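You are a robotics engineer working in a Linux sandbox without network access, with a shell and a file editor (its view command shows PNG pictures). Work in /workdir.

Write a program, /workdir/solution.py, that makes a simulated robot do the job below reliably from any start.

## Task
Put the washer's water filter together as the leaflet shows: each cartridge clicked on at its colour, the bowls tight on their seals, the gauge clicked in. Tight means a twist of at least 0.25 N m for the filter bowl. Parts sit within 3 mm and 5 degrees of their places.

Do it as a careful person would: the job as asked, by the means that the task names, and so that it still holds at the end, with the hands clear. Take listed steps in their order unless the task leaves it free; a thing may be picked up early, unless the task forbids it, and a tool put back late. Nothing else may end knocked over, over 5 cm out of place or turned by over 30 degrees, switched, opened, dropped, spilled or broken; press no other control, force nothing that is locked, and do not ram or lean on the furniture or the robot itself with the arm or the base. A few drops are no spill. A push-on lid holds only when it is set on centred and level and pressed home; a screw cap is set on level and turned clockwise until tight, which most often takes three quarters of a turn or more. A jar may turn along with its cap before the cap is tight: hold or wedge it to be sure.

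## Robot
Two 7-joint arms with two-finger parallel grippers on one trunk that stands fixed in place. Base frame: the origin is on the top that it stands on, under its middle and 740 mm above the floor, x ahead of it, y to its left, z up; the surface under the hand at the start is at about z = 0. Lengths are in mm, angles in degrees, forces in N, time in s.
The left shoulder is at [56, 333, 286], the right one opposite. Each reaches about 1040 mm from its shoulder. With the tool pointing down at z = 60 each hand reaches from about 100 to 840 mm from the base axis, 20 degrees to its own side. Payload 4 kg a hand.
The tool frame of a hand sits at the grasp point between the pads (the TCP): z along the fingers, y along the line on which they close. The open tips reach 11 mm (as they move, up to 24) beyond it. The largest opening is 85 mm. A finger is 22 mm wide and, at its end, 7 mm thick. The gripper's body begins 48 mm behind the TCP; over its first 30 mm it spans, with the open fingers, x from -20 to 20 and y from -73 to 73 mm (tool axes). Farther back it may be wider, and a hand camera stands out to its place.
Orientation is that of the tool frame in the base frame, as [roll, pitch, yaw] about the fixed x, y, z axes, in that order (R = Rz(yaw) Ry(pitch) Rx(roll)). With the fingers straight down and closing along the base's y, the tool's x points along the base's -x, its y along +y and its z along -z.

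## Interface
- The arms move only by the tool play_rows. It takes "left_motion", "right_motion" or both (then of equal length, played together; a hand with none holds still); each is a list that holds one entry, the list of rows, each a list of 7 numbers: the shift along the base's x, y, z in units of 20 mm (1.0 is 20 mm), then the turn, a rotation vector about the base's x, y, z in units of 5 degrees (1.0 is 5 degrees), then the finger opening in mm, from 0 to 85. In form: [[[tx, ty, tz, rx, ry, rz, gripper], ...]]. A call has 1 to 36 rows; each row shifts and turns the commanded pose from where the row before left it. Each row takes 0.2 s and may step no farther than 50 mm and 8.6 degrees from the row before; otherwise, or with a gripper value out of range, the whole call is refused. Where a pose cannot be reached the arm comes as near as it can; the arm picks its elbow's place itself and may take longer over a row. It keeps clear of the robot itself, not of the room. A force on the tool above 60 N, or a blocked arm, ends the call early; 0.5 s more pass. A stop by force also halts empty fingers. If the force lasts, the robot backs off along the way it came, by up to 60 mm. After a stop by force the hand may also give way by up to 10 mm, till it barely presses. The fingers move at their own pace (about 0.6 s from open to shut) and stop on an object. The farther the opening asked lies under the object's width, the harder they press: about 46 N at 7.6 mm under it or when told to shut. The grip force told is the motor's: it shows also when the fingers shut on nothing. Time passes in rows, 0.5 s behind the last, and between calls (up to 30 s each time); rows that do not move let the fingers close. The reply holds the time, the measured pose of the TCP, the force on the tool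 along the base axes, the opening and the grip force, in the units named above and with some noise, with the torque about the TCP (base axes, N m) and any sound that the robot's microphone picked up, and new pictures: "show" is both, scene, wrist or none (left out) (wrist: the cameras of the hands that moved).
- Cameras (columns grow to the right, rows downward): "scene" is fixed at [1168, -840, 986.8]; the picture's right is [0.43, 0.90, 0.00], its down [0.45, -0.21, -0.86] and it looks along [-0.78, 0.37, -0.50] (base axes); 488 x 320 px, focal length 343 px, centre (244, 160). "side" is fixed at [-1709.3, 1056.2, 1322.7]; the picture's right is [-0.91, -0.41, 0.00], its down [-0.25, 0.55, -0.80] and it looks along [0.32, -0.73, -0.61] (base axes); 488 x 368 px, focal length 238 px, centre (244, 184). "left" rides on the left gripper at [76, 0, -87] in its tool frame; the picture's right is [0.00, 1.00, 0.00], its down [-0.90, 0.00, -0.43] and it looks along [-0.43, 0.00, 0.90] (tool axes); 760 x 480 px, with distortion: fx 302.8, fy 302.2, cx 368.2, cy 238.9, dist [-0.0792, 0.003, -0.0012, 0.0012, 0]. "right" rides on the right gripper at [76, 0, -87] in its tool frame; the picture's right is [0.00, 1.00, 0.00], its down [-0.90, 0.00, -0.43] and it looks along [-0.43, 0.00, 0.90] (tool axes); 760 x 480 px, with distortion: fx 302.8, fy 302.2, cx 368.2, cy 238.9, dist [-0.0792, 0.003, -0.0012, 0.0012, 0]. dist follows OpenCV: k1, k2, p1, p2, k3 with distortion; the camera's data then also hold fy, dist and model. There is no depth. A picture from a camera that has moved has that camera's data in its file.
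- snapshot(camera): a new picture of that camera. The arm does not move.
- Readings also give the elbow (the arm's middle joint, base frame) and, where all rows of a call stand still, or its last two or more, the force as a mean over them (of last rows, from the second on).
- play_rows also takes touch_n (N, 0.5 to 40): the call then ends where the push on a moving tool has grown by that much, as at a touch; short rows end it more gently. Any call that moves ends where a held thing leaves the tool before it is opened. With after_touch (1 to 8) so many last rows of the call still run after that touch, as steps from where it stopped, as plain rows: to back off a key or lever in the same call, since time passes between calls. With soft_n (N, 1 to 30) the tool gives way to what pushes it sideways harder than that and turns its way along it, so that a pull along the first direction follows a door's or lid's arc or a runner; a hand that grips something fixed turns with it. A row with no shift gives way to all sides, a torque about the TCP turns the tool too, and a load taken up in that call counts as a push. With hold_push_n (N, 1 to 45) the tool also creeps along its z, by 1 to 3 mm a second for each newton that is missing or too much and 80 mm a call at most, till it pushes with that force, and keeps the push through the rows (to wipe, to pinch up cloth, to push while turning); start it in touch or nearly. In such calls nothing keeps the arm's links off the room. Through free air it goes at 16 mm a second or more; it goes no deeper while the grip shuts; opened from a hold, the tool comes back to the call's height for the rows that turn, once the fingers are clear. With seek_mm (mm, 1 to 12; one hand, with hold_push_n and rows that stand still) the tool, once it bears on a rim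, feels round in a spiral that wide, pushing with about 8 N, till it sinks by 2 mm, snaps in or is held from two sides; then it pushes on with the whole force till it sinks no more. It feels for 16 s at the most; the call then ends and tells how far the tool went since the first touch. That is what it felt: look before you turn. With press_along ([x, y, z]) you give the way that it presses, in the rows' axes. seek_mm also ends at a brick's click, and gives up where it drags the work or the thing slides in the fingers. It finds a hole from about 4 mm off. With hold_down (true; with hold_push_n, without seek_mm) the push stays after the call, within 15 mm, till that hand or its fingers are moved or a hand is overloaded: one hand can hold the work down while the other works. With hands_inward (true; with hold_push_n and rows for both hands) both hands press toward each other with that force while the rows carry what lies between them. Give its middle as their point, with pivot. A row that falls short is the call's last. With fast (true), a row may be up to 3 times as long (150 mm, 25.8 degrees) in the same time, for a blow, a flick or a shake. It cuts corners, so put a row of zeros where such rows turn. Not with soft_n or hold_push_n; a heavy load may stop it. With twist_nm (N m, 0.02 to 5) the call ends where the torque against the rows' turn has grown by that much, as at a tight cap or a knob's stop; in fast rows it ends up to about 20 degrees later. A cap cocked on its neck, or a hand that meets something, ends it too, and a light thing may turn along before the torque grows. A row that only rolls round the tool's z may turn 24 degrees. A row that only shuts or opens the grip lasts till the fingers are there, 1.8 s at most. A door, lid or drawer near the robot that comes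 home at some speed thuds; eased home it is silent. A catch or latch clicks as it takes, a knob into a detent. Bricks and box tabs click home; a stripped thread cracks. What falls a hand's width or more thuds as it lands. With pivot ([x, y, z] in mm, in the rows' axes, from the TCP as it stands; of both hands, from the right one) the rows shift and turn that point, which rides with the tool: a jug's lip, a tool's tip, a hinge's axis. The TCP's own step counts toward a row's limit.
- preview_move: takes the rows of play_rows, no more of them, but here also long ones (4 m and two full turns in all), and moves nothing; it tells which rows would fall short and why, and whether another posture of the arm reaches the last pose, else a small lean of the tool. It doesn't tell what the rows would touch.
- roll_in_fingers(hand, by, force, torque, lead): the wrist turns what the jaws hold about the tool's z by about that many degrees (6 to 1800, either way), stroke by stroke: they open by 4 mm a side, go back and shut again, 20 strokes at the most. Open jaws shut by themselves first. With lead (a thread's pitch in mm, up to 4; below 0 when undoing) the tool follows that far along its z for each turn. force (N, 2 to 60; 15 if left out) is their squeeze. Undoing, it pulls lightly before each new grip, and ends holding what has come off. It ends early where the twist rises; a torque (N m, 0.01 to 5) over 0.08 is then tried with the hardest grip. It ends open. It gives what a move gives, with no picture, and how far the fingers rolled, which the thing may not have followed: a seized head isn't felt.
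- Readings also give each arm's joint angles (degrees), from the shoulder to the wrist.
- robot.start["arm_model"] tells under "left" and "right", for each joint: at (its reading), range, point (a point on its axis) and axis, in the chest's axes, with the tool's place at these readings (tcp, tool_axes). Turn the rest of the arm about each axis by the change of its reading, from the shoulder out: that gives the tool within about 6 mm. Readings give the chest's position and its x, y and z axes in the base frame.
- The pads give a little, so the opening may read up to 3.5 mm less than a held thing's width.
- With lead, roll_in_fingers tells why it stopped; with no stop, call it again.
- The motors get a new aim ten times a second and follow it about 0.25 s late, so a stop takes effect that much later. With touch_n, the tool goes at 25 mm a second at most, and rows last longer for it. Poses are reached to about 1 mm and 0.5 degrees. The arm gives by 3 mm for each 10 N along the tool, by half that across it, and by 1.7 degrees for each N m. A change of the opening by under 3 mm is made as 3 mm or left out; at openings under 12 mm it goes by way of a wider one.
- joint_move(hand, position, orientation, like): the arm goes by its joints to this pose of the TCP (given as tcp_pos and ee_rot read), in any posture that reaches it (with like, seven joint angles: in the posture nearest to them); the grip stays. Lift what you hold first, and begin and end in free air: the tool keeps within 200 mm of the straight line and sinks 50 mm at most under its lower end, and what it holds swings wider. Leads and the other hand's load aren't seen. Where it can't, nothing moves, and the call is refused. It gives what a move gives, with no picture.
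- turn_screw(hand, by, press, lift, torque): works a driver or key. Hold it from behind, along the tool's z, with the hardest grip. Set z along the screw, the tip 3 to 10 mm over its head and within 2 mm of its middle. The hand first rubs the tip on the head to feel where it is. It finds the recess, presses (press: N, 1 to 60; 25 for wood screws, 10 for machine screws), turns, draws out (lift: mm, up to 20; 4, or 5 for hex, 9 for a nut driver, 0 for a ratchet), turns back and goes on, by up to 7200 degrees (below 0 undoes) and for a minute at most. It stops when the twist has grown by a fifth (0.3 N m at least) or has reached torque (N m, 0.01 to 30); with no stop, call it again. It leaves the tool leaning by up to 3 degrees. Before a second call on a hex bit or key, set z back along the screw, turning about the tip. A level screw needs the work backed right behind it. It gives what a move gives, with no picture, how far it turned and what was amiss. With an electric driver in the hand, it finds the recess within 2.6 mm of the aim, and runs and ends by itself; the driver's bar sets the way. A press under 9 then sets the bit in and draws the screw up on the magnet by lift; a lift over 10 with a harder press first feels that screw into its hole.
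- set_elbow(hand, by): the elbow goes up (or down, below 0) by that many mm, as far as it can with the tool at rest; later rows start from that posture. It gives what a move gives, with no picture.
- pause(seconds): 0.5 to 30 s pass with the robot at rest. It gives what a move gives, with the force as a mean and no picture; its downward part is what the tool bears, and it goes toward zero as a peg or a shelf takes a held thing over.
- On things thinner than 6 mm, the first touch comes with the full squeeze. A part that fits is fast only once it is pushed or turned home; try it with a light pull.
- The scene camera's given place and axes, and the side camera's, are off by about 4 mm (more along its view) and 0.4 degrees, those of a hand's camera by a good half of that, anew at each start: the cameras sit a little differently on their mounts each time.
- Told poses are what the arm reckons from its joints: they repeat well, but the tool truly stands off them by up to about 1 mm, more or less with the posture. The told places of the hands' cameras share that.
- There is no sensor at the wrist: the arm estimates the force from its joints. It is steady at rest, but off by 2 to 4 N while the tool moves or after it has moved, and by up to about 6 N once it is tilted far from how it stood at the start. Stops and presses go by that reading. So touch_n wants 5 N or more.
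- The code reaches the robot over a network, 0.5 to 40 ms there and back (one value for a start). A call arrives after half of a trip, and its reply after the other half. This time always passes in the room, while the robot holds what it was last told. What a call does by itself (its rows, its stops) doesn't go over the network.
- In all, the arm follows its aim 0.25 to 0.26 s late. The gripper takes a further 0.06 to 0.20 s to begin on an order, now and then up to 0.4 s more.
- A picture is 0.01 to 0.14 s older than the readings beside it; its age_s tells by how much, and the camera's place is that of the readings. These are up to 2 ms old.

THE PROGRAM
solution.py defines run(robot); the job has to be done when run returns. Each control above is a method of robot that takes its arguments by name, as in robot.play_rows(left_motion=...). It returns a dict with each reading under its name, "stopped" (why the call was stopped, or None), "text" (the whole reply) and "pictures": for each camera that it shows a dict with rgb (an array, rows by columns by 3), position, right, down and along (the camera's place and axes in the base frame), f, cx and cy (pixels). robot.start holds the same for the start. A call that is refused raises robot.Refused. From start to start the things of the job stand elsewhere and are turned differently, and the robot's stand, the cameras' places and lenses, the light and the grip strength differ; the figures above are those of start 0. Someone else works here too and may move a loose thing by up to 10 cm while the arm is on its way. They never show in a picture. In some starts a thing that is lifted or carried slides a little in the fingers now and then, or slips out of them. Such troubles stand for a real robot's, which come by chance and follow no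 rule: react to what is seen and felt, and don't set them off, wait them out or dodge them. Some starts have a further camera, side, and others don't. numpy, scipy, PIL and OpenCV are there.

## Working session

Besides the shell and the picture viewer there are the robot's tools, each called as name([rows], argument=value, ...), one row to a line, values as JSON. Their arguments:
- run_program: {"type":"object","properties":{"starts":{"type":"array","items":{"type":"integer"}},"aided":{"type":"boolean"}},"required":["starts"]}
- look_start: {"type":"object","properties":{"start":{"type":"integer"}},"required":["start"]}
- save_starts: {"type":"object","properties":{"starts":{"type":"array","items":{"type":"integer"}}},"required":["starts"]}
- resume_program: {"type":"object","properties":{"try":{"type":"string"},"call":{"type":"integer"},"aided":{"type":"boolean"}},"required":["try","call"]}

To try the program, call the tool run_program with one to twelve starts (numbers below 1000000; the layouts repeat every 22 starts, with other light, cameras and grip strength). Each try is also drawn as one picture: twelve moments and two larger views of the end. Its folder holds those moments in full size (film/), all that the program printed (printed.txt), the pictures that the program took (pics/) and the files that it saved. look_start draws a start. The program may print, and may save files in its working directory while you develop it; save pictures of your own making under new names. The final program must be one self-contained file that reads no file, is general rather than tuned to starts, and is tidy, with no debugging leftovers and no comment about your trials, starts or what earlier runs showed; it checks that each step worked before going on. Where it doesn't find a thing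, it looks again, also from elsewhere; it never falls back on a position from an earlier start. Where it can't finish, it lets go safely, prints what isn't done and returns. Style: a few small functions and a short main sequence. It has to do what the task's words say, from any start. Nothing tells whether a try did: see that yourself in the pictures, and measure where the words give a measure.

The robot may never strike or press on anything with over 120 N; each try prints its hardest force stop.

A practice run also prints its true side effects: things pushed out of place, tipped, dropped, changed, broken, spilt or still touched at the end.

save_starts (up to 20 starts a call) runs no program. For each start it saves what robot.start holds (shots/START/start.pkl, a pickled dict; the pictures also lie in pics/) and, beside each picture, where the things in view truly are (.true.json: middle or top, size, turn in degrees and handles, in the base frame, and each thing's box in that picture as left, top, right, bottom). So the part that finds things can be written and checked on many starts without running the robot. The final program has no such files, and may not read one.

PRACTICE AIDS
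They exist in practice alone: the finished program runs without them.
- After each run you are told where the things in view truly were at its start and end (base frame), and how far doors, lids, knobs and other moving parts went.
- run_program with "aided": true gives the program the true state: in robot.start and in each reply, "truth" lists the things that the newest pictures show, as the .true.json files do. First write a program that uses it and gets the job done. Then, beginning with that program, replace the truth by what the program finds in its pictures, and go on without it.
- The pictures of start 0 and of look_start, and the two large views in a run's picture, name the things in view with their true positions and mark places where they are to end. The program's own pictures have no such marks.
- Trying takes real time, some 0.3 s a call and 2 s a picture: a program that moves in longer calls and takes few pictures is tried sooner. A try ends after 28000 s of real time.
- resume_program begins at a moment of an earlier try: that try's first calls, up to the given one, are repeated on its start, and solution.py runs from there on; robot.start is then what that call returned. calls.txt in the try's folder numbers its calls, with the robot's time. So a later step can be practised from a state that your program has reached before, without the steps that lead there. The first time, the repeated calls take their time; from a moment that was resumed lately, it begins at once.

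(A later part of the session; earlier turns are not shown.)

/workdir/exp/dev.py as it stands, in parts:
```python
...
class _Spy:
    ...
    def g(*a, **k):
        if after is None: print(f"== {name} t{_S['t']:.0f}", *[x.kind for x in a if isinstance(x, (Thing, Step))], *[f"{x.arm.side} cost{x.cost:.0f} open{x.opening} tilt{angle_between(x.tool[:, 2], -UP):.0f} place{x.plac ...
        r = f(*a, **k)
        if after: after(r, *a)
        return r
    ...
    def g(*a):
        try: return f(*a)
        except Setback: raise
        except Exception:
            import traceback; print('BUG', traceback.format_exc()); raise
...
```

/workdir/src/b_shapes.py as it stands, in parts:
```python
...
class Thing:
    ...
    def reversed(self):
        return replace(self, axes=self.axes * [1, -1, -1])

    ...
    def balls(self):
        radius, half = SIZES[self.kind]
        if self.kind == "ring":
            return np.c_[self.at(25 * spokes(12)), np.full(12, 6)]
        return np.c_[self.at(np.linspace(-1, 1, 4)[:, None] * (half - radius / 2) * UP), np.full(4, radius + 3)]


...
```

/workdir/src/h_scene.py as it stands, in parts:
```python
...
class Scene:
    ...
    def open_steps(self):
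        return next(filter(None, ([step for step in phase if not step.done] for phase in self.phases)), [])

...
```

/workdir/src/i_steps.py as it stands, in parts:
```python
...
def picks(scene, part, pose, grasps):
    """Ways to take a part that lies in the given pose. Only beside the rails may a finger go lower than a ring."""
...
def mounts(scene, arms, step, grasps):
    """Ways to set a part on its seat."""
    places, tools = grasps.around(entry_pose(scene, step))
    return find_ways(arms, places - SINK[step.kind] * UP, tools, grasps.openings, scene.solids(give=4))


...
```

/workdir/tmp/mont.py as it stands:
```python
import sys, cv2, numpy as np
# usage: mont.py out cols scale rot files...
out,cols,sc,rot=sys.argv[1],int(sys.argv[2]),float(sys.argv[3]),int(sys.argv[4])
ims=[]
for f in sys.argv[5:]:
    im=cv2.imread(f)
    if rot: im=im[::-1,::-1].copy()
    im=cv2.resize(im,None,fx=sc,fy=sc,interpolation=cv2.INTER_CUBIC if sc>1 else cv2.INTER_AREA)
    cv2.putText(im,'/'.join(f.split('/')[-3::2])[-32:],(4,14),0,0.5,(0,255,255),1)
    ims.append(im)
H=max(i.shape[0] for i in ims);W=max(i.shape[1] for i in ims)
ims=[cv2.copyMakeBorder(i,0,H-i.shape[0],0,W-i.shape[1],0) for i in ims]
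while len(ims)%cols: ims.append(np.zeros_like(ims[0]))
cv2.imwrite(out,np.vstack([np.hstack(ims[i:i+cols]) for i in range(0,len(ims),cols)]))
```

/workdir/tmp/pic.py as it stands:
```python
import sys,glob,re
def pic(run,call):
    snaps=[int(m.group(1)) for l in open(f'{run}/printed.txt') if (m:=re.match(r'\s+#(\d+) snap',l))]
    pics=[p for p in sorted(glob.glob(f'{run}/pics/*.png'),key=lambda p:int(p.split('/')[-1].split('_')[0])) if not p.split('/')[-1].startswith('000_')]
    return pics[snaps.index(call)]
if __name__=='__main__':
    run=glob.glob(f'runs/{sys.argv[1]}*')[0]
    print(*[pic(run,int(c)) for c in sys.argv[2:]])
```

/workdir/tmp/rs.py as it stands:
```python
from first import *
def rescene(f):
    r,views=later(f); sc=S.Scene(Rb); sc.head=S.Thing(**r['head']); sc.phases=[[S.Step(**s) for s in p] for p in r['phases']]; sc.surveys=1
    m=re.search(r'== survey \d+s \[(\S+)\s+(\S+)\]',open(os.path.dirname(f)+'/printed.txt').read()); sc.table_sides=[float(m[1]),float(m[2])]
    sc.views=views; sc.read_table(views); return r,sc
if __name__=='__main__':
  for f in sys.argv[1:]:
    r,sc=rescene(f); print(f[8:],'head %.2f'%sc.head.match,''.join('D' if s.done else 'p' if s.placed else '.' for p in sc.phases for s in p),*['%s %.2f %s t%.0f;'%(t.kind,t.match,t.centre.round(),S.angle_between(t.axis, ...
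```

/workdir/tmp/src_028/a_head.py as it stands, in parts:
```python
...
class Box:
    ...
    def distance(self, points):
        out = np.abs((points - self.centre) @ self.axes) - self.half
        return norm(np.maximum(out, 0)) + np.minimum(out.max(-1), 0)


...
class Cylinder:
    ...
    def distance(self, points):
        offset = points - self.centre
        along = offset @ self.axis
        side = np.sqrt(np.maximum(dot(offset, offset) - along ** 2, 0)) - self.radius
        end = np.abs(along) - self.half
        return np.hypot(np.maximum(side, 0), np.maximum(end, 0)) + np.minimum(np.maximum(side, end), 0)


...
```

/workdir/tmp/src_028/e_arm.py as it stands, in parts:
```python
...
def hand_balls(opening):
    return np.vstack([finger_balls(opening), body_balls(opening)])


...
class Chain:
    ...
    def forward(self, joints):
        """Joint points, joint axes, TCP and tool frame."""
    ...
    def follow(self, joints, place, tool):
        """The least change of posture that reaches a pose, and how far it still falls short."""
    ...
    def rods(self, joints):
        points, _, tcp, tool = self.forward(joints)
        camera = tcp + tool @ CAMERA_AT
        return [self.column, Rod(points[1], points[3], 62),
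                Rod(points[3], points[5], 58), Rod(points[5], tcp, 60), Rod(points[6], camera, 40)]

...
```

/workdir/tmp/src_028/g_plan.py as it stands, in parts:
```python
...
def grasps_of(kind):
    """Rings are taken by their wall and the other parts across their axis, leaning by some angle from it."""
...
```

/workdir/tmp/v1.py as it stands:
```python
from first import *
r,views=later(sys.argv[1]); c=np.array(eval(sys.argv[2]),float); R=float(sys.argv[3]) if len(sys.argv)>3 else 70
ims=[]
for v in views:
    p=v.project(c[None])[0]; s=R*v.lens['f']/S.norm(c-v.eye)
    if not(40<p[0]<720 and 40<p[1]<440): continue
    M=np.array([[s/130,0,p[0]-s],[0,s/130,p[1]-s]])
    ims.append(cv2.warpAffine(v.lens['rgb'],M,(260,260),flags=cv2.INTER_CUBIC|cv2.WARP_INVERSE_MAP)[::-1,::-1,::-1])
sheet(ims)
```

run_program(starts=[46,51,55], aided=true)

```text
start 46: the program ran to its end; ended at 3190 s after 1111 calls; force stops 0; side effects: none; picture: runs/029_start46/film.png
truly, at the start (base frame, mm): filter head middle [230.0, -39.0, 30.0], turned -52.0 degrees; seal ring middle [235.0, 316.0, 19.0], turned -87.0 degrees; seal ring middle [239.0, 244.0, 19.0], turned -87.0 degrees; seal ring middle [242.0, 172.0, 19.0], turned -87.0 degrees; sediment cartridge middle [454.0, 204.0, 16.0], turned 149.0 degrees; filter bowl middle [380.0, -329.0, 35.0], turned 99.0 degrees; carbon cartridge middle [442.0, 250.0, 16.0], turned 134.0 degrees; filter bowl middle [342.0, -410.0, 35.0], turned -58.0 degrees; resin cartridge middle [357.0, 176.0, 24.0], turned -150.0 degrees; filter bowl middle [209.0, -394.0, 35.0], turned 98.0 degrees; pressure gauge middle [223.0, -287.0, 25.0], turned 21.0 degrees; filter leaflet middle [573.0, -9.0, 133.0], turned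 -86.0 degrees; seal board middle [284.0, 246.0, 9.0], turned -87.0 degrees; blue shorts middle [539.0, -399.0, 33.0], its own corners (two of the hem, then the upper outer ends) [[493.0, -389.0, 1.0], [502.0, -519.0, 1.0], [607.0, -517.0, 6.0], [632.0, -369.0, 2.0]], the middle of its top edge [559.0, -475.0, 1.0], 18% lying open; bowl board middle [292.0, -351.0, 11.0], turned -96.0 degrees
truly, at the end (base frame, mm): filter head middle [230.0, -41.0, 30.0], turned -52.0 degrees; seal ring middle [305.0, -90.0, 38.0], turned 139.0 degrees; seal ring middle [253.0, -23.0, 38.0], turned -16.0 degrees; seal ring middle [201.0, 44.0, 38.0], turned -3.0 degrees; sediment cartridge middle [202.0, 44.0, 75.0], turned -98.0 degrees; filter bowl middle [202.0, 44.0, 85.0], turned 34.0 degrees; carbon cartridge middle [254.0, -22.0, 75.0], turned -33.0 degrees; filter bowl middle [76.0, 22.0, 27.0], turned 9.0 degrees; resin cartridge middle [306.0, -90.0, 75.0], turned 36.0 degrees; filter bowl middle [253.0, -23.0, 85.0], turned 13.0 degrees; pressure gauge middle [223.0, -287.0, 25.0], turned 21.0 degrees; blue shorts middle [539.0, -399.0, 33.0], its own corners (two of the hem, then the upper outer ends) [[493.0, -389.0, 1.0], [502.0, -519.0, 1.0], [607.0, -517.0, 6.0], [632.0, -369.0, 2.0]], the middle of its top edge [559.0, -475.0, 1.0], 18% lying open; bowl board middle [292.0, -351.0, 11.0], turned -96.0 degrees; seal board middle [284.0, 246.0, 9.0], turned -87.0 degrees; iron heat dial middle [145.0, 784.0, 218.0], turned to 0.0 degrees (shut 0.0, open 270.0); iron middle [140.0, 770.0, 215.0], turned 70.0 degrees
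truly, parts that move: iron heat dial turns from 0 (shut) to 270 (open) degrees: 0 at the start, 0 to 0 on the way, 0 at the end
, 0.0] Tz0.06 w85.3/0.1 q[101, 0, 59, 130, -5, 61, 152] dq5 
  #1086 jm l t3087 p[257.5, 66.7, 250.4] F[-0.7, 2.3, -2.3] Tz-0.07 w85.3/0.1 q[116, 14, 76, 112, -15, 66, 146] dq1 
  #1087 snap left
  #1088 jm l t3097 p[285.6, 8.3, 250.2] F[1.3, 1.3, -1.1] Tz0.03 w85.3/0.0 q[92, 19, 50, 101, -15, 67, -43] dq2 
  #1089 snap left
  #1090 jm l t3099 p[323.8, 143.4, 238.2] F[1.1, -0.3, -1.1] Tz-0.07 w85.3/0.0 q[97, 21, 79, 111, -19, 69, -26] dq2 
  #1091 jm l t3101 p[310.5, 238.4, 250.0] F[2.7, -0.3, -1.7] Tz-0.01 w85.3/0.0 q[102, 27, 113, 121, -26, 73, -4] dq0 
  #1092 snap left
  #1093 jm l t3106 p[335.7, 354.5, 244.5] F[1.8, 0.0, -1.4] Tz0.0 w85.3/0.0 q[62, 44, 105, 112, -29, 86, 68] dq3 
  #1094 jm l t3108 p[391.7, 430.7, 250.0] F[0.8, -0.3, -0.8] Tz-0.04 w85.3/0.1 q[45, 39, 101, 109, -39, 82, 82] dq3 
  #1095 snap left
  #1096 jm l t3117 p[412.7, 490.8, 209.3] F[1.7, -1.0, -0.4] Tz-0.02 w85.3/0.0 q[27, 58, 106, 107, -55, 94, -94] dq2 
  #1097 jm r t3125 p[369.3, -520.8, 280.1] F[-1.0, 1.2, -1.5] Tz-0.13 w82.8/0.1 q[19, 14, 64, 103, -14, 71, -111] dq0 
  #1098 snap right
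  #1099 jm r t3132 p[362.0, -358.0, 293.7] F[-1.5, 1.6, -2.7] Tz0.0 w82.8/0.1 q[49, -1, 55, 110, 1, 71, 13] dq10 
  #1100 jm r t3139 p[315.7, -246.1, 280.2] F[-1.2, 1.1, -2.1] Tz-0.08 w82.8/0.0 q[99, -16, 67, 116, 15, 70, 138] dq1 
  #1101 snap right
  #1102 jm r t3142 p[302.6, -176.0, 288.6] F[-3.5, 1.3, -1.8] Tz-0.06 w82.8/0.1 q[71, -6, 32, 115, 8, 66, 139] dq1 
  #1103 jm r t3144 p[273.3, -107.6, 250.2] F[-1.7, 0.8, -2.8] Tz0.01 w82.8/0.1 q[49, 4, 3, 114, 0, 62, 140] dq3 
  #1104 snap right
  #1105 jm r t3154 p[366.2, -150.6, 280.0] F[0.2, 1.0, -3.0] Tz-0.16 w82.8/0.0 q[34, 8, 4, 103, -1, 69, -51] dq4 
  #1106 snap right
  #1107 jm r t3158 p[396.7, -340.1, 280.0] F[-0.5, 1.1, -2.8] Tz-0.12 w82.8/0.0 q[2, 6, 4, 106, 0, 69, 2] dq3 
  #1108 snap right
  #1109 jm r t3160 p[332.6, -511.4, 250.0] F[-0.6, 0.4, -2.3] Tz0.01 w82.8/0.0 q[-31, 7, 4, 111, -1, 63, 24] dq3 
  #1110 snap right
== survey 29s [-632.  560.] [ 0. -1.  0.] 
   > head m0.87 at[230.2 -40.8  30. ] tilt0.0 err[0.2 0.2 0. ] truetilt0 
   > gauge m0.81 at[ 222.  -287.3   24. ] tilt0.0 err[-1.  -0.3 -1. ] truetilt0 
   > leaflet [array([565.7,  -9.3, 119.9]), array([615.3,  -6.1,  70. ])]
Setback: the bowl was not found
== withdraw t3160
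== clear_hands t3160
== clear_hands t3160
  #1111 jm r t3190 p[401.3, -478.4, 289.9] F[-2.5, 1.3, -2.1] Tz-0.06 w82.8/0.1 q[-24, 10, -1, 98, 0, 71, 24] dq0 
Not done: bowl, bowl, gauge
END t 3190.0

start 51: the program ran to its end; ended at 2770 s after 1029 calls; force stops 0; side effects: none; picture: runs/029_start51/film.png
truly, at the start (base frame, mm): filter head middle [233.0, -38.0, 30.0], turned 27.0 degrees; seal ring middle [235.0, 308.0, 19.0], turned -91.0 degrees; seal ring middle [235.0, 236.0, 19.0], turned -91.0 degrees; seal ring middle [234.0, 164.0, 19.0], turned -91.0 degrees; sediment cartridge middle [305.0, 225.0, 24.0], turned 59.0 degrees; filter bowl middle [280.0, -351.0, 35.0], turned 98.0 degrees; carbon cartridge middle [492.0, 209.0, 16.0], turned -29.0 degrees; filter bowl middle [410.0, -377.0, 27.0], turned -21.0 degrees; resin cartridge middle [423.0, 105.0, 16.0], turned 142.0 degrees; filter bowl middle [204.0, -416.0, 34.0], turned 38.0 degrees; pressure gauge middle [202.0, -345.0, 25.0], turned 25.0 degrees; filter leaflet middle [548.0, -53.0, 133.0], turned -92.0 degrees; seal board middle [280.0, 236.0, 9.0], turned -91.0 degrees; blue shorts middle [539.0, -399.0, 33.0], its own corners (two of the hem, then the upper outer ends) [[493.0, -389.0, 1.0], [502.0, -519.0, 1.0], [607.0, -518.0, 6.0], [632.0, -369.0, 2.0]], the middle of its top edge [559.0, -475.0, 1.0], 18% lying open; bowl board middle [264.0, -329.0, 11.0], turned -80.0 degrees
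truly, at the end (base frame, mm): filter head middle [233.0, -38.0, 30.0], turned 27.0 degrees; seal ring middle [295.0, 27.0, 38.0], turned 151.0 degrees; seal ring middle [219.0, -11.0, 38.0], turned -25.0 degrees; seal ring middle [143.0, -51.0, 38.0], turned 4.0 degrees; sediment cartridge middle [143.0, -49.0, 75.0], turned 3.0 degrees; filter bowl middle [280.0, -351.0, 35.0], turned 98.0 degrees; carbon cartridge middle [331.0, -185.0, 16.0], turned 128.0 degrees; filter bowl middle [410.0, -377.0, 27.0], turned -21.0 degrees; resin cartridge middle [295.0, 27.0, 75.0], turned -51.0 degrees; filter bowl middle [204.0, -416.0, 34.0], turned 38.0 degrees; pressure gauge middle [202.0, -345.0, 25.0], turned 25.0 degrees; seal board middle [280.0, 236.0, 9.0], turned -91.0 degrees; bowl board middle [264.0, -329.0, 11.0], turned -80.0 degrees; blue shorts middle [539.0, -399.0, 33.0], its own corners (two of the hem, then the upper outer ends) [[493.0, -389.0, 1.0], [502.0, -519.0, 1.0], [607.0, -518.0, 6.0], [632.0, -369.0, 2.0]], the middle of its top edge [559.0, -475.0, 1.0], 18% lying open
truly, parts that move: iron heat dial turns from 0 (shut) to 270 (open) degrees: 0 at the start, 0 to 0 on the way, 0 at the end
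.8, 209.9] F[3.0, -0.6, -1.4] Tz-0.2 w46.4/0.0  
  #1014 jm l t2746 p[362.2, 360.8, 166.9] F[2.1, -0.2, -0.5] Tz-0.15 w46.4/0.1 q[33, 53, 72, 98, -30, 96, -103] dq1 
  #1015 jm l t2748 p[343.9, 284.9, 179.6] F[0.6, -1.1, -1.2] Tz-0.35 w46.4/0.1 q[40, 50, 41, 90, -8, 99, -110] dq0 
  #1016 jm l t2751 p[402.8, 145.0, 151.7] F[1.6, -0.7, -2.6] Tz-0.15 w46.4/0.0 q[50, 58, 1, 73, 28, 104, -122] dq2 
  #1017 jm l t2753 p[370.5, -110.0, 141.6] F[1.5, -0.3, -2.7] Tz-0.19 w46.4/0.0 q[59, 66, -41, 56, 64, 109, -135] dq1 
  #1018 jm l t2755 p[306.3, -203.1, 137.2] F[2.2, -0.9, -2.5] Tz-0.11 w46.4/0.1 q[62, 70, -59, 50, 76, 109, -141] dq5 
  #1019 snap left
   > find_again carbon m1.00 at[ 329.9 -185.2   15.8] tilt90.0 err[-1.1 -0.2 -0.2] truetilt90 moved [ 0.1 -0.7  0. ]
  #1020 rows[0.1, -0.9, -50.0]r0o46 touc12 l t2759 p[306.4, -204.3, 87.9] F[1.8, -1.9, -1.6] Tz-0.08 w46.4/0.1  
  #1021 snap left
   > find_again carbon m1.00 at[ 329.5 -185.4   15.8] tilt90.0 err[-1.5 -0.4 -0.2] truetilt90 moved [-0.4 -0.1  0. ]
  #1022 rows[-0.5, 0.3, -10.7]r0o46 touc12 l t2760 p[306.5, -204.4, 86.7] F[0.9, -1.8, -2.0] Tz-0.01 w46.4/0.0   left hand out of reach, approached as far as the arm can: row 1 (row 1: the arm would meet the other arm; short by 11.0 mm and 0.0 degrees)
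  #1023 rows[-0.6, 0.4, -9.5]r0o46 touc12 l t2761 p[306.4, -204.3, 86.5] F[1.0, -1.8, -1.8] Tz-0.01 w46.4/0.0   left hand out of reach, approached as far as the arm can: row 1 (row 1: the arm would meet the other arm; short by 10.0 mm and 0.0 degrees)
  #1024 rows[-0.5, 0.3, -9.3]r1o46 touc12 l t2761 p[306.5, -204.3, 86.6] F[0.9, -1.8, -1.8] Tz-0.02 w46.4/0.0   left hand out of reach, approached as far as the arm can: row 1 (row 1: the arm would meet the other arm; short by 9.0 mm and 1.0 degrees)
Setback: the arm does not reach its aim
== withdraw t2761
== clear_hands t2761
  #1025 rows[0.0, 0.0, 50.6]r0o46 l t2762 p[305.9, -203.8, 138.5] F[1.3, -0.5, -3.5] Tz-0.3 w46.4/0.0  
  #1026 jm l t2765 p[391.0, -28.1, 165.9] F[1.0, -1.2, -3.0] Tz-0.17 w46.4/0.1 q[71, 53, 18, 64, 16, 92, -130] dq0 
  #1027 jm l t2767 p[404.1, 116.6, 206.1] F[1.1, -1.2, -2.5] Tz-0.33 w46.4/0.0 q[66, 47, 43, 76, -5, 95, -131] dq0 
  #1028 jm l t2768 p[448.6, 246.5, 189.4] F[1.9, -1.3, -2.8] Tz-0.12 w46.4/0.0 q[51, 48, 65, 87, -26, 89, -128] dq1 
  #1029 jm l t2770 p[494.7, 404.7, 210.4] F[1.4, -0.7, -1.5] Tz-0.29 w46.4/0.0 q[37, 48, 87, 97, -48, 83, -124] dq1 
== clear_hands t2770
Not done: carbon, bowl, bowl, bowl, gauge
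END t 2770.3

start 55: the program ran to its end; ended at 3172 s after 1167 calls; force stops 0; side effects: none; picture: runs/029_start55/film.png
truly, at the start (base frame, mm): filter head middle [224.0, -140.0, 30.0], turned 18.0 degrees; seal ring middle [247.0, 228.0, 19.0], turned -91.0 degrees; seal ring middle [245.0, 156.0, 19.0], turned -91.0 degrees; seal ring middle [244.0, 84.0, 19.0], turned -91.0 degrees; sediment cartridge middle [361.0, 146.0, 24.0], turned -44.0 degrees; filter bowl middle [327.0, -363.0, 35.0], turned 170.0 degrees; carbon cartridge middle [354.0, 197.0, 24.0], turned -53.0 degrees; filter bowl middle [250.0, -442.0, 35.0], turned 176.0 degrees; resin cartridge middle [376.0, 87.0, 24.0], turned -2.0 degrees; filter bowl middle [134.0, -452.0, 32.0], turned -136.0 degrees; pressure gauge middle [179.0, -389.0, 25.0], turned 152.0 degrees; seal board middle [290.0, 155.0, 9.0], turned -91.0 degrees; filter leaflet middle [571.0, -78.0, 133.0], turned -87.0 degrees; blue shorts middle [539.0, -499.0, 33.0], its own corners (two of the hem, then the upper outer ends) [[493.0, -489.0, 1.0], [502.0, -619.0, 1.0], [607.0, -617.0, 6.0], [632.0, -469.0, 2.0]], the middle of its top edge [559.0, -575.0, 1.0], 18% lying open; bowl board middle [253.0, -424.0, 11.0], turned -105.0 degrees
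truly, at the end (base frame, mm): filter head middle [224.0, -140.0, 30.0], turned 18.0 degrees; seal ring middle [295.0, -86.0, 45.0], turned -34.0 degrees; seal ring middle [215.0, -112.0, 38.0], turned -89.0 degrees; seal ring middle [134.0, -137.0, 38.0], turned 140.0 degrees; sediment cartridge middle [134.0, -137.0, 75.0], turned 54.0 degrees; filter bowl middle [134.0, -137.0, 94.0], turned -26.0 degrees; carbon cartridge middle [215.0, -112.0, 75.0], turned 135.0 degrees; filter bowl middle [340.0, 328.0, 45.0], turned 173.0 degrees; resin cartridge middle [296.0, -85.0, 75.0], turned -156.0 degrees; filter bowl middle [134.0, -452.0, 32.0], turned -136.0 degrees; pressure gauge middle [180.0, -389.0, 25.0], turned 152.0 degrees; blue shorts middle [539.0, -499.0, 33.0], its own corners (two of the hem, then the upper outer ends) [[493.0, -489.0, 1.0], [502.0, -619.0, 1.0], [607.0, -617.0, 6.0], [632.0, -469.0, 2.0]], the middle of its top edge [559.0, -575.0, 1.0], 18% lying open; bowl board middle [253.0, -424.0, 11.0], turned -105.0 degrees; seal board middle [290.0, 156.0, 9.0], turned -91.0 degrees; iron heat dial middle [145.0, 684.0, 218.0], turned to 0.0 degrees (shut 0.0, open 270.0); iron middle [140.0, 670.0, 215.0], turned 70.0 degrees
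truly, parts that move: iron heat dial turns from 0 (shut) to 270 (open) degrees: 0 at the start, 0 to 0 on the way, 0 at the end
o0 l t3141 p[436.6, 262.9, 178.3] F[-0.9, 1.8, -1.1] Tz-0.11 w54.0/42.3  
  #1151 snap left
   > held bowl m0.80 at[436.6 262.7 155.7] tilt0.2 err[-0.4  0.7  1.7] truetilt0 in tool [ 5.6 -0.  21.9] [-0.26, 0.0, -0.97]
== set_on t3141 bowl
  #1152 jm l t3145 p[276.0, -24.2, 235.9] F[-0.5, 1.7, -1.3] Tz0.15 w54.0/42.2 q[78, 29, 48, 94, -35, 82, -61] dq2 
  #1153 jm l t3147 p[133.6, -137.7, 225.4] F[0.1, 1.2, -1.1] Tz0.03 w54.0/42.8 q[96, 29, 38, 90, -34, 72, -64] dq0 
  #1154 snap left
   > held bowl m0.80 at[ 133.4 -137.8  202.8] tilt0.2 err[0.4 0.2 1.8] truetilt0 in tool [ 5.6 -0.  21.9] [-0.26, 0.0, -0.97]
   > measure_head head m0.82 at[ 225.  -140.4   30. ] tilt0.0 err[ 1.  -0.4 -0. ] truetilt0 moved [ 1.8 -0.1  0. ]
  #1155 rows[1.6, -0.2, 0.0]r0o0 l t3149 p[134.3, -138.0, 225.2] F[-0.5, 0.7, -0.1] Tz0.06 w54.0/43.0  
  #1156 rows[0.9, 0.1, 0.2]r0o0 l t3150 p[135.4, -137.9, 226.0] F[-1.1, 0.9, -0.9] Tz0.08 w54.0/43.1  
  #1157 rows[-0.2, -0.0, -87.4]r0o0 touc7 l t3152 p[135.4, -138.1, 207.8] F[0.0, 1.5, -0.3] Tz0.18 w54.0/42.7   the force on the tool changed by as much as was asked; the 
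  #1158 rows[-0.2, 0.2, -69.2]r0o0 touc7 l t3152 p[135.5, -138.1, 207.8] F[0.5, 1.5, 0.4] Tz0.19 w54.0/42.5   the force on the tool changed by as much as was asked; the 
Setback: something is in the way of the bowl
== withdraw t3152
== clear_hands t3152
  #1159 rows[0.0, -0.0, 17.6]r0o0 l t3153 p[135.3, -137.7, 225.6] F[0.5, 0.5, -1.2] Tz-0.05 w54.0/42.7  
== put_down t3153
  #1160 jm l t3155 p[190.5, -70.6, 235.3] F[0.7, -0.6, -0.7] Tz-0.1 w54.0/43.0 q[90, 27, 45, 96, -34, 78, -43] dq0 
  #1161 jm l t3160 p[356.4, 257.8, 185.2] F[0.0, 1.1, -0.9] Tz0.1 w54.0/43.0 q[62, 42, 83, 111, -36, 82, 45] dq3 
  #1162 jm l t3162 p[339.8, 328.1, 177.7] F[0.8, -0.2, -2.0] Tz0.01 w54.0/42.6 q[55, 44, 89, 117, -35, 80, 50] dq3 
  #1163 rows[0.4, -0.1, -70.1]r0o0 touc12 l t3165 p[339.7, 328.3, 107.6] F[0.2, 0.7, -1.8] Tz0.23 w54.0/42.4  
  #1164 rows[0.5, -0.3, -44.0]r0o0 touc7 l t3168 p[340.2, 327.9, 68.9] F[-1.5, 1.1, -0.1] Tz0.42 w54.0/43.0   the force on the tool changed by as much as was asked; the 
  #1165 rows[0.0, 0.0, 0.0]r0o64 l t3169 p[341.1, 327.9, 69.0] F[-0.4, 0.9, -0.8] Tz0.31 w64.1/0.1  
  #1166 rows[0.0, 0.0, 108.7]r0o64 l t3170 p[340.3, 327.9, 177.4] F[-0.2, 0.7, -0.7] Tz-0.06 w64.1/0.0  
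  #1167 jm l t3172 p[494.0, 404.3, 211.1] F[0.2, 1.7, -0.1] Tz0.03 w64.1/0.1 q[37, 46, 85, 98, -46, 81, 55] dq3 
== clear_hands t3172
Not done: bowl, bowl, bowl, gauge
END t 3171.8
```

```bash
cd /workdir; python3 tmp/sum.py 029 | cut -c1-200 | sed 's/Setback: the \(\w*\) slipped out of the fingers/slip/' | tr '\n' '|' | sed 's/|  DROP/ DROP/g; s/|  slip/ /g; s/|/\n/g' | uniq -c | cut -c6-
```

```text
 1 ## 029_start46
 1 
 1   t105 ring r c4 o16 t0 thud  DROP ring hover from [-83.8 -10.5 176.1]   
 1   t338 ring r c2 o16 t0 thud   
 1   t485 ring r c6 o16 t13  DROP ring low from [-5.5 12.  76.3]   nudge_ring 
 1   t737 ring r c7 o16 t0  DROP ring wide from [ 46.8  29.5 178.2]   
 1   t893 ring l c3 o16 t0 
 1   t955 resin r c11 o46 t25 thud  DROP resin wide from [ 95.5  47.1 188.4]   
 1   t1137 resin l c8 o46 t10 (m0.00) HEAD+6@set_on seek[3.9,5.2,-17.4] HEAD+6@feel_top snap 
 1   t1250 sediment r c19 o85 t0 put_down 
 1   t1288 carbon r c8 o46 t45 thud  DROP carbon wide from [-12.8 -11.8 189.5]   
 1   t1460 sediment r c9 o46 t25 REF (m0.00) snap 
 1   t1551 carbon l c22 o46 t32 thud  DROP carbon hover from [ -1.6   6.3 191.7]   
 1   t1695 carbon l c9 o46 t25 seekS[1.7,1.6,-14.8] 
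 1   t1791 bowl r c19 o68 t47  DROP bowl wide from [-125.9  -15.5  202.6]   
 1   t1944 bowl l c6 o68 t18 (m0.00) (m0.39) seek?[-0.2,-2.3,-0.2] tw0.70 
 1   t2150 bowl r c49 o68 t57 thud  DROP bowl hover from [ -3.2  -3.4 202.1]   
 1   Setback: no arm can take the bowl 
 6   Setback: the bowl was not found 
 1   Not done: bowl, bowl, gauge 
 1   END t 3190.0
 1 ## 029_start51
 1 
 1   t118 ring r c4 o16 t0 thud  DROP ring hover from [-83.3   3.5 178.6]   nudge_ring 
 1   t370 ring r c6 o16 t0  DROP ring low from [ 6.7 -5.5 75. ]   nudge_ring 
 1   t586 ring r c7 o16 t0   
 1   t762 ring l c12 o16 t0   
 1   t943 ring l c4 o16 t0 look_at_ends 
 1   t1016 sediment l c21 o46 t45  DROP sediment low from [-75.4  10.4 124.7]   
 1   t1164 sediment r c22 o85 t15 put_down 
 1   t1240 sediment l c10 o46 t45 seek[2.6,-0.7,-12.7] snap 
 1   t1324 resin l c35 o39 t10  DROP resin low from [ 90.5  -6.4 125.6]   look_at_ends 
 1   t1506 resin r c23 o46 t25 (m0.04) seekS[0.2,-0.5,-14.4] 
 1   t1574 carbon l c8 o46 t40 put_down 
 1   t1615 carbon l c24 o46 t35 
 1   Setback: the carbon is not where it was 
 1   t1754 carbon l c38 o46 t35 REF  DROP carbon low from [-16.1   7.2 127.8]   
 1   t1942 carbon l c49 o46 t35 
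 1   Setback: the arm does not reach its aim 
 1   t2104 carbon l c62 o46 t35 
 1   Setback: the arm does not reach its aim 
 1   t2249 carbon l c79 o46 t35 
 1   Setback: the arm does not reach its aim 
 1   t2400 carbon l c93 o46 t35 
 1   Setback: the arm does not reach its aim 
 1   t2546 carbon l c108 o46 t35 
 1   Setback: the arm does not reach its aim 
 1   t2705 carbon l c123 o46 t35 
 1   Setback: the arm does not reach its aim 
 1   Not done: carbon, bowl, bowl, bowl, gauge 
 1   END t 2770.3
 1 ## 029_start55
 1 
 1   t118 ring l c8 o16 t0  DROP ring wide from [-61.8 -83.  176.3]   
 1   t295 ring l c53 o16 t21 
 1   t362 ring l c15 o16 t0  DROP ring low from [-1.2  3.5 78.4]   
 1   t546 ring r c5 o16 t0  DROP ring low from [65.2  6.8 77.1]   nudge_ring look_at_ends look_at_ends 
 1   t799 carbon r c11 o46 t46 
 1   Setback: the carbon is not where it was 
 1   t912 resin r c24 o46 t25  DROP resin low from [ 77.2   1.5 126.1]   look_at_ends look_at_ends 
 1   t1125 sediment r c12 o46 t35 HEAD+4@set_on seekS[-0.3,-1.0,-12.1] 
 1   t1202 carbon r c8 o46 t35  DROP carbon wide from [ -4.8   9.9 188.2]   look_at_ends 
 1   t1396 carbon r c15 o46 t35 seek[-1.2,-0.5,-8.7] snap 
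 1   t1503 resin l c4 o85 t15 put_down 
 1   t1543 resin l c8 o46 t45 thud  DROP resin wide from [184.5 -45.8 191. ]   
 1   t1692 resin r c12 o46 t45 HEAD+4@set_on seekS[2.2,-0.3,-11.2] HEAD+3@feel_top 
 1   t1780 bowl l c9 o68 t45  DROP bowl low from [-86.2 -10.6 170.1]   
 1   t1937 bowl l c10 o68 t47 (m0.53) 
 1   Setback: something is in the way of the bowl put_down 
 1   t2138 bowl l c5 o68 t15 
 1   Setback: something is in the way of the bowl put_down 
 1   t2316 bowl l c6 o68 t0 
 1   Setback: something is in the way of the bowl put_down 
 1   t2496 bowl l c5 o68 t15 
 1   Setback: something is in the way of the bowl put_down 
 1   t2690 bowl l c3 o68 t0 
 1   Setback: something is in the way of the bowl put_down 
 1   t2881 bowl r c9 o68 t30 
 1   Setback: something is in the way of the bowl put_down 
 1   t3093 bowl l c4 o68 t15 
 1   Setback: something is in the way of the bowl put_down 
 1   Not done: bowl, bowl, bowl, gauge 
 1   END t 3171.8
```

```bash
cd /workdir && f=runs/029_start46/printed.txt; grep -A6 "== survey" $f | grep -E "survey|bowl" | tail -n 24 | cut -c1-110; ls runs/029_start46/*survey.pkl | tail -9 | tr '\n' ' '; f=runs/029_start55/printed.txt;  grep -A6 "== survey" $f | grep -E "survey|bowl" | tail -n 22 | head -12 | cut -c1-110; grep -E "RING|DROP" $f | cut -c1-150; ls runs/029_start55/*survey.pkl | tr '\n' ' '
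```

```text
   > bowl m0.75 at[ 379.3 -329.1   35.3] tilt90.0 err[-0.7 -0.1  0.3] truetilt90 
== survey 39s [-632.  560.] [ 0. -1.  0.] 
   > bowl m0.86 at[ 207.7 -394.4   36.4] tilt90.0 err[-1.3 -0.4  1.4] truetilt90 
   > bowl m0.86 at[ 341.6 -411.2   35.7] tilt90.0 err[-0.4 -1.2  0.7] truetilt90 
   > bowl m0.70 at[ 379.2 -329.2   35.7] tilt90.0 err[-0.8 -0.2  0.7] truetilt90 
== survey 26s [-632.  560.] [ 0. -1.  0.] 
   > bowl m0.82 at[ 378.6 -322.7   34.8] tilt90.0 err[-1.4 -0.7  0.8] truetilt89 
   > bowl m0.86 at[ 199.3 -386.9   36.1] tilt104.1 err[-0.7 -0.9  0.1] truetilt105 
   > bowl m0.78 at[74.5 19.2 26.3] tilt90.0 err[-0.5 -1.8 -0.7] truetilt90 
== survey 29s [-632.  560.] [ 0. -1.  0.] 
   > bowl m0.50 at[ 537.1 -156.6   64.8] tilt96.4 err[ 284.1 -133.6  -20.2] truetilt0 
Setback: no arm can take the bowl
== survey 34s [-632.  560.] [ 0. -1.  0.] 
Setback: the bowl was not found
== survey 32s [-632.  560.] [ 0. -1.  0.] 
Setback: the bowl was not found
== survey 31s [-632.  560.] [ 0. -1.  0.] 
Setback: the bowl was not found
== survey 33s [-632.  560.] [ 0. -1.  0.] 
Setback: the bowl was not found
== survey 31s [-632.  560.] [ 0. -1.  0.] 
Setback: the bowl was not found
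== survey 29s [-632.  560.] [ 0. -1.  0.] 
Setback: the bowl was not found
runs/029_start46/rec_0635_survey.pkl runs/029_start46/rec_0730_survey.pkl runs/029_start46/rec_0881_survey.pkl runs/029_start46/rec_0917_survey.pkl runs/029_start46/rec_0966_survey.pkl runs/029_start46/rec_1003_survey.pkl runs/029_start46/rec_1043_survey.pkl runs/029_start46/rec_1074_survey.pkl runs/029_start46/rec_1110_survey.pkl    > bowl m0.88 at[ 134.  -450.9   31.3] tilt97.5 err[-0.   1.1 -0.7] truetilt98 
   > bowl m0.68 at[340.8 325.8  45.3] tilt0.0 err[-0.2 -0.2  0.3] truetilt0 
== pick_up t2138 bowl left cost5 open68 tilt15 place[340.8 325.8  67.3]
== survey 33s [-728.  464.] [0. 1. 0.] 
   > bowl m0.80 at[ 132.7 -452.1   31.3] tilt98.5 err[-1.3 -0.1 -0.7] truetilt98 
   > bowl m0.66 at[ 339.3 -282.4   46.3] tilt0.0 err[-0.7 -1.4  1.3] truetilt0 
== pick_up t2316 bowl left cost6 open68 tilt0 place[ 339.3 -282.4   68.3]
== survey 33s [-728.  464.] [0. 1. 0.] 
   > bowl m0.88 at[ 134.5 -451.3   32.8] tilt98.0 err[0.5 0.7 0.8] truetilt98 
   > bowl m0.63 at[341.  327.4  46. ] tilt0.0 err[1.  0.4 1. ] truetilt0 
== pick_up t2496 bowl left cost5 open68 tilt15 place[341.  327.4  68. ]
== survey 33s [-728.  464.] [0. 1. 0.] 
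DROP ring wide from [-61.8 -83.  176.3]
   > RING 0 22 [([134.0, -137.0, 38.0], 0)]
DROP ring low from [-1.2  3.5 78.4]
   > RING 0 24 [([215.0, -112.0, 38.0], 0)]
DROP ring low from [65.2  6.8 77.1]
   > RING 4 3 [([283.0, -85.0, 48.0], 22)]
   > RING 0 25 [([295.0, -86.0, 45.0], 15)]
DROP resin low from [ 77.2   1.5 126.1]
DROP carbon wide from [ -4.8   9.9 188.2]
DROP resin wide from [184.5 -45.8 191. ]
DROP bowl low from [-86.2 -10.6 170.1]
runs/029_start55/rec_0094_survey.pkl runs/029_start55/rec_0190_survey.pkl runs/029_start55/rec_0263_survey.pkl runs/029_start55/rec_0331_survey.pkl runs/029_start55/rec_0387_survey.pkl runs/029_start55/rec_0497_survey.pkl runs/029_start55/rec_0627_survey.pkl runs/029_start55/rec_0723_survey.pkl runs/029_start55/rec_0787_survey.pkl runs/029_start55/rec_0854_survey.pkl runs/029_start55/rec_0924_survey.pkl runs/029_start55/rec_0995_survey.pkl runs/029_start55/rec_1063_survey.pkl runs/029_start55/rec_1140_survey.pkl 
```

```bash
cd /workdir && f=runs/029_start55/printed.txt; m=$(grep -n "RING 0 25" $f | cut -d: -f1); sed -n "$((m-16)),$((m))p" $f | cut -c1-150; n1=$(sed -n "$((m-2))p" $f | grep -o "#[0-9]*" | tr -d '#'); m2=$(grep -n "RING 4 3" $f | cut -d: -f1); n0=$(sed -n "$((m2-2))p" $f | grep -o "#[0-9]*" | tr -d '#'); python3 tmp/mont.py tmp/o2.png 2 1 1 $(python3 tmp/pic.py 029_start55 $n0 $n1); cd tmp; python3 v1.py ../runs/029_start55/rec_0331_survey.pkl "[295,-86,45]" 50; cp o.png o1.png;  python3 v1.py ../runs/029_start55/rec_0723_survey.pkl "[134,-137,94]" 80; python3 -c "
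import cv2,numpy as np
I=[cv2.imread(f) for f in ('o2.png','o1.png','o.png')]; I[1]=I[1][:260]; W=max(i.shape[1] for i in I)
cv2.imwrite('o.png',np.vstack([cv2.copyMakeBorder(i,0,6,0,W-i.shape[1],0) for i in I]))"
```

```text
  #267 jm l t757 p[295.6, -87.8, 200.1] F[0.0, 2.5, -0.1] Tz-0.05 w13.7/0.0 q[82, 31, 34, 90, -19, 65, -29] dq1 
  #268 snap left
   > measure_head head m0.98 at[ 224.1 -140.3   30. ] tilt0.0 err[ 0.1 -0.3  0. ] truetilt0 moved [0.4 0.6 0. ]
   > RING 4 3 [([283.0, -85.0, 48.0], 22)]
== nudge_ring t757 ring
  #269 rows[0.0, 0.0, 0.0]r0o0 l t758 p[295.9, -87.5, 199.8] F[-0.6, 0.3, -0.4] Tz-0.02 w0.0/34.3  
  #270 jm l t761 p[251.4, -86.0, 171.9] F[-0.1, 2.3, 0.3] Tz-0.04 w0.0/34.8 q[90, 31, 36, 97, -21, 59, 14] dq0 
  #271 rows[-0.4, -0.3, -95.3]r0o0 touc12 l t765 p[250.7, -86.2, 76.7] F[-0.5, 0.9, -0.3] Tz0.22 w0.0/34.9  
  #272 rows[0.3, -0.1, -15.1]r0o0 touc5 l t767 p[251.4, -87.3, 63.8] F[-1.1, 1.1, 0.8] Tz0.22 w0.0/34.3   the force on the tool changed by as much as 
  #273 rows[13.6, 1.0, -2.2]r0o0 touc5 l t770 p[260.1, -85.8, 63.6] F[-1.9, 0.2, 3.4] Tz0.06 w0.0/34.2   the force on the tool changed by as much as w
  #274 rows[-4.0, 0.0, 0.0]r0o0 l t771 p[256.0, -85.5, 61.6] F[-0.3, 0.6, 1.1] Tz0.11 w0.0/34.7  
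  #275 rows[0.0, 0.0, 110.3]r0o0 l t772 p[255.7, -85.7, 173.1] F[-1.1, 0.3, 0.3] Tz-0.14 w0.0/34.6  
  #276 rows[0.0, 0.0, 0.0]r0o14 l t773 p[255.7, -85.6, 172.1] F[-0.3, 0.5, 0.3] Tz-0.05 w14.0/0.0  
  #277 jm l t776 p[295.8, -86.1, 199.9] F[-0.6, 0.7, 0.0] Tz0.0 w14.0/0.1 q[82, 31, 33, 90, -18, 65, -14] dq2 
  #278 snap left
   > measure_head head m0.96 at[ 223.9 -140.    30. ] tilt0.0 err[-0.1 -0.   0. ] truetilt0 moved [-0.2  0.2 -0. ]
   > RING 0 25 [([295.0, -86.0, 45.0], 15)]
```

View /workdir/tmp/o.png

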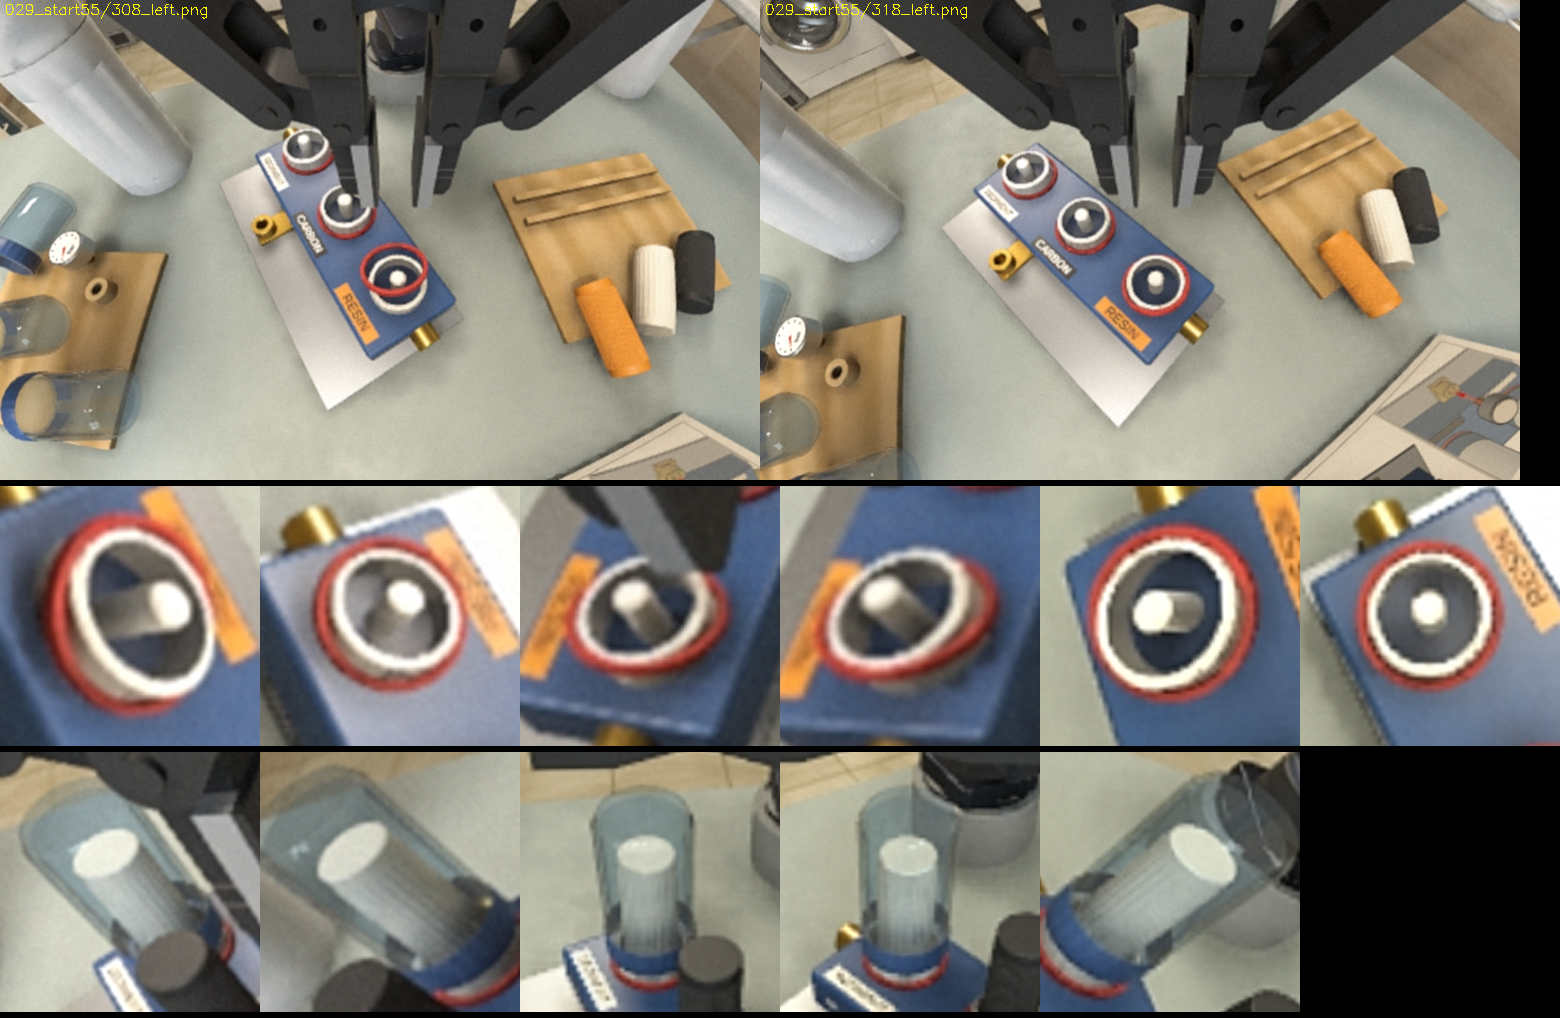

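```bash
cd /workdir
f=runs/029_start51/printed.txt; grep -n "jm r" $f | tail -2 | cut -c1-140; grep -h "meet the other\|REFUSED" runs/02[3-9]*/printed.txt | sed 's/.*REFUSED/REF/; s/.*out of reach//; s/[0-9.]\+/N/g' | cut -c1-200 | sort | uniq -c; ls runs/029_start51/*survey.pkl | tail -2; cd tmp; cat > w11.py <<'E'
from rs import *
r,sc=rescene(sys.argv[1]); L,R=sc.arms
ql=np.array([62,70,-59,50,76,109,-141.]); qr=np.array(eval(sys.argv[2]),float)
q=L.chain.follow(ql,np.array([306.5,-204.4,86.7]),L.chain.forward(ql)[3])[0]
for qq in (ql,q):
    c,rad=L.chain.balls(qq,S.hand_balls(46)); print([ (round((rod.distance(c)-rad).min()),int((rod.distance(c)-rad).argmin())) for rod in R.chain.rods(qr)], L.chain.forward(qq)[0][[3,5]])
print(R.chain.forward(qr)[0][[1,3,5]])
part=[p for p in sc.loose if p.kind=='carbon'][0]; S.find_holes=None; g=S.grasps_of('carbon'); print(part.centre,part.axis)
for pp in (part,part.reversed()):
    w=S.picks(sc,part,pp,g); onto=S.mounts(sc,sc.arms,sc.open_steps()[0],g)
    for side in ('left','right'):
        print(side,len([k for k in w if k[0]==side]),len([k for k in onto if k[0]==side]),sorted(round(v.cost+onto[k].cost+g.costs[k[1]]) for k,v in w.items() if k in onto and k[0]==side)[:5],sorted(round(v.cost) for k,v in w.items() if k[0]==side)[:3])
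E
q=$(grep "jm r" ../$f | tail -1 | grep -o "q\[[^]]*\]" | tr -d q); timeout 300 python3 w11.py $(ls ../runs/029_start51/*survey.pkl | tail -1) "$q";  python3 v1.py ../runs/029_start46/rec_0881_survey.pkl "[76,22,27]" 120
```

```text
1306:  #1011 jm r t2740 p[276.0, -539.4, 186.5] F[-1.4, 1.3, 0.4] Tz-0.01 w84.8/0.0 q[-78, 42, -69, 105, 36, 86, 74] dq1 
1307:  #1012 jm r t2742 p[265.9, -620.2, 230.3] F[-1.0, 0.9, -1.1] Tz0.21 w84.8/0.1 q[-105, 58, -106, 107, 55, 94, 82] dq1 
     19 , approached as far as the arm can: row N (row N: the arm would meet the other arm; short by N mm and N degrees)
      6 REF it found no way there; nothing moved
runs/029_start51/rec_0952_survey.pkl
runs/029_start51/rec_1009_survey.pkl
[(47, 9), (42, 9), (233, 9), (203, 9), (162, 9)] [[ 252.3  -13.5  434.9]
 [ 175.2 -315.4  392.5]]
[(13, 9), (10, 9), (257, 9), (204, 9), (154, 9)] [[ 256.6  -21.4  408.3]
 [ 169.8 -316.1  340.9]]
[[  54.8 -328.6  285.8]
 [ -44.5 -668.   514. ]
 [ 265.3 -621.4  540.7]]
[ 329.7 -184.5   15.8] [0.8 0.6 0. ]
left 28 112 [35, 42, 46, 49, 54] [5, 5, 5]
right 28 172 [35, 36, 37, 38, 39] [5, 5, 5]
left 32 112 [74, 81, 84, 91] [5, 5, 6]
right 8 172 [] [7, 8, 11]
```

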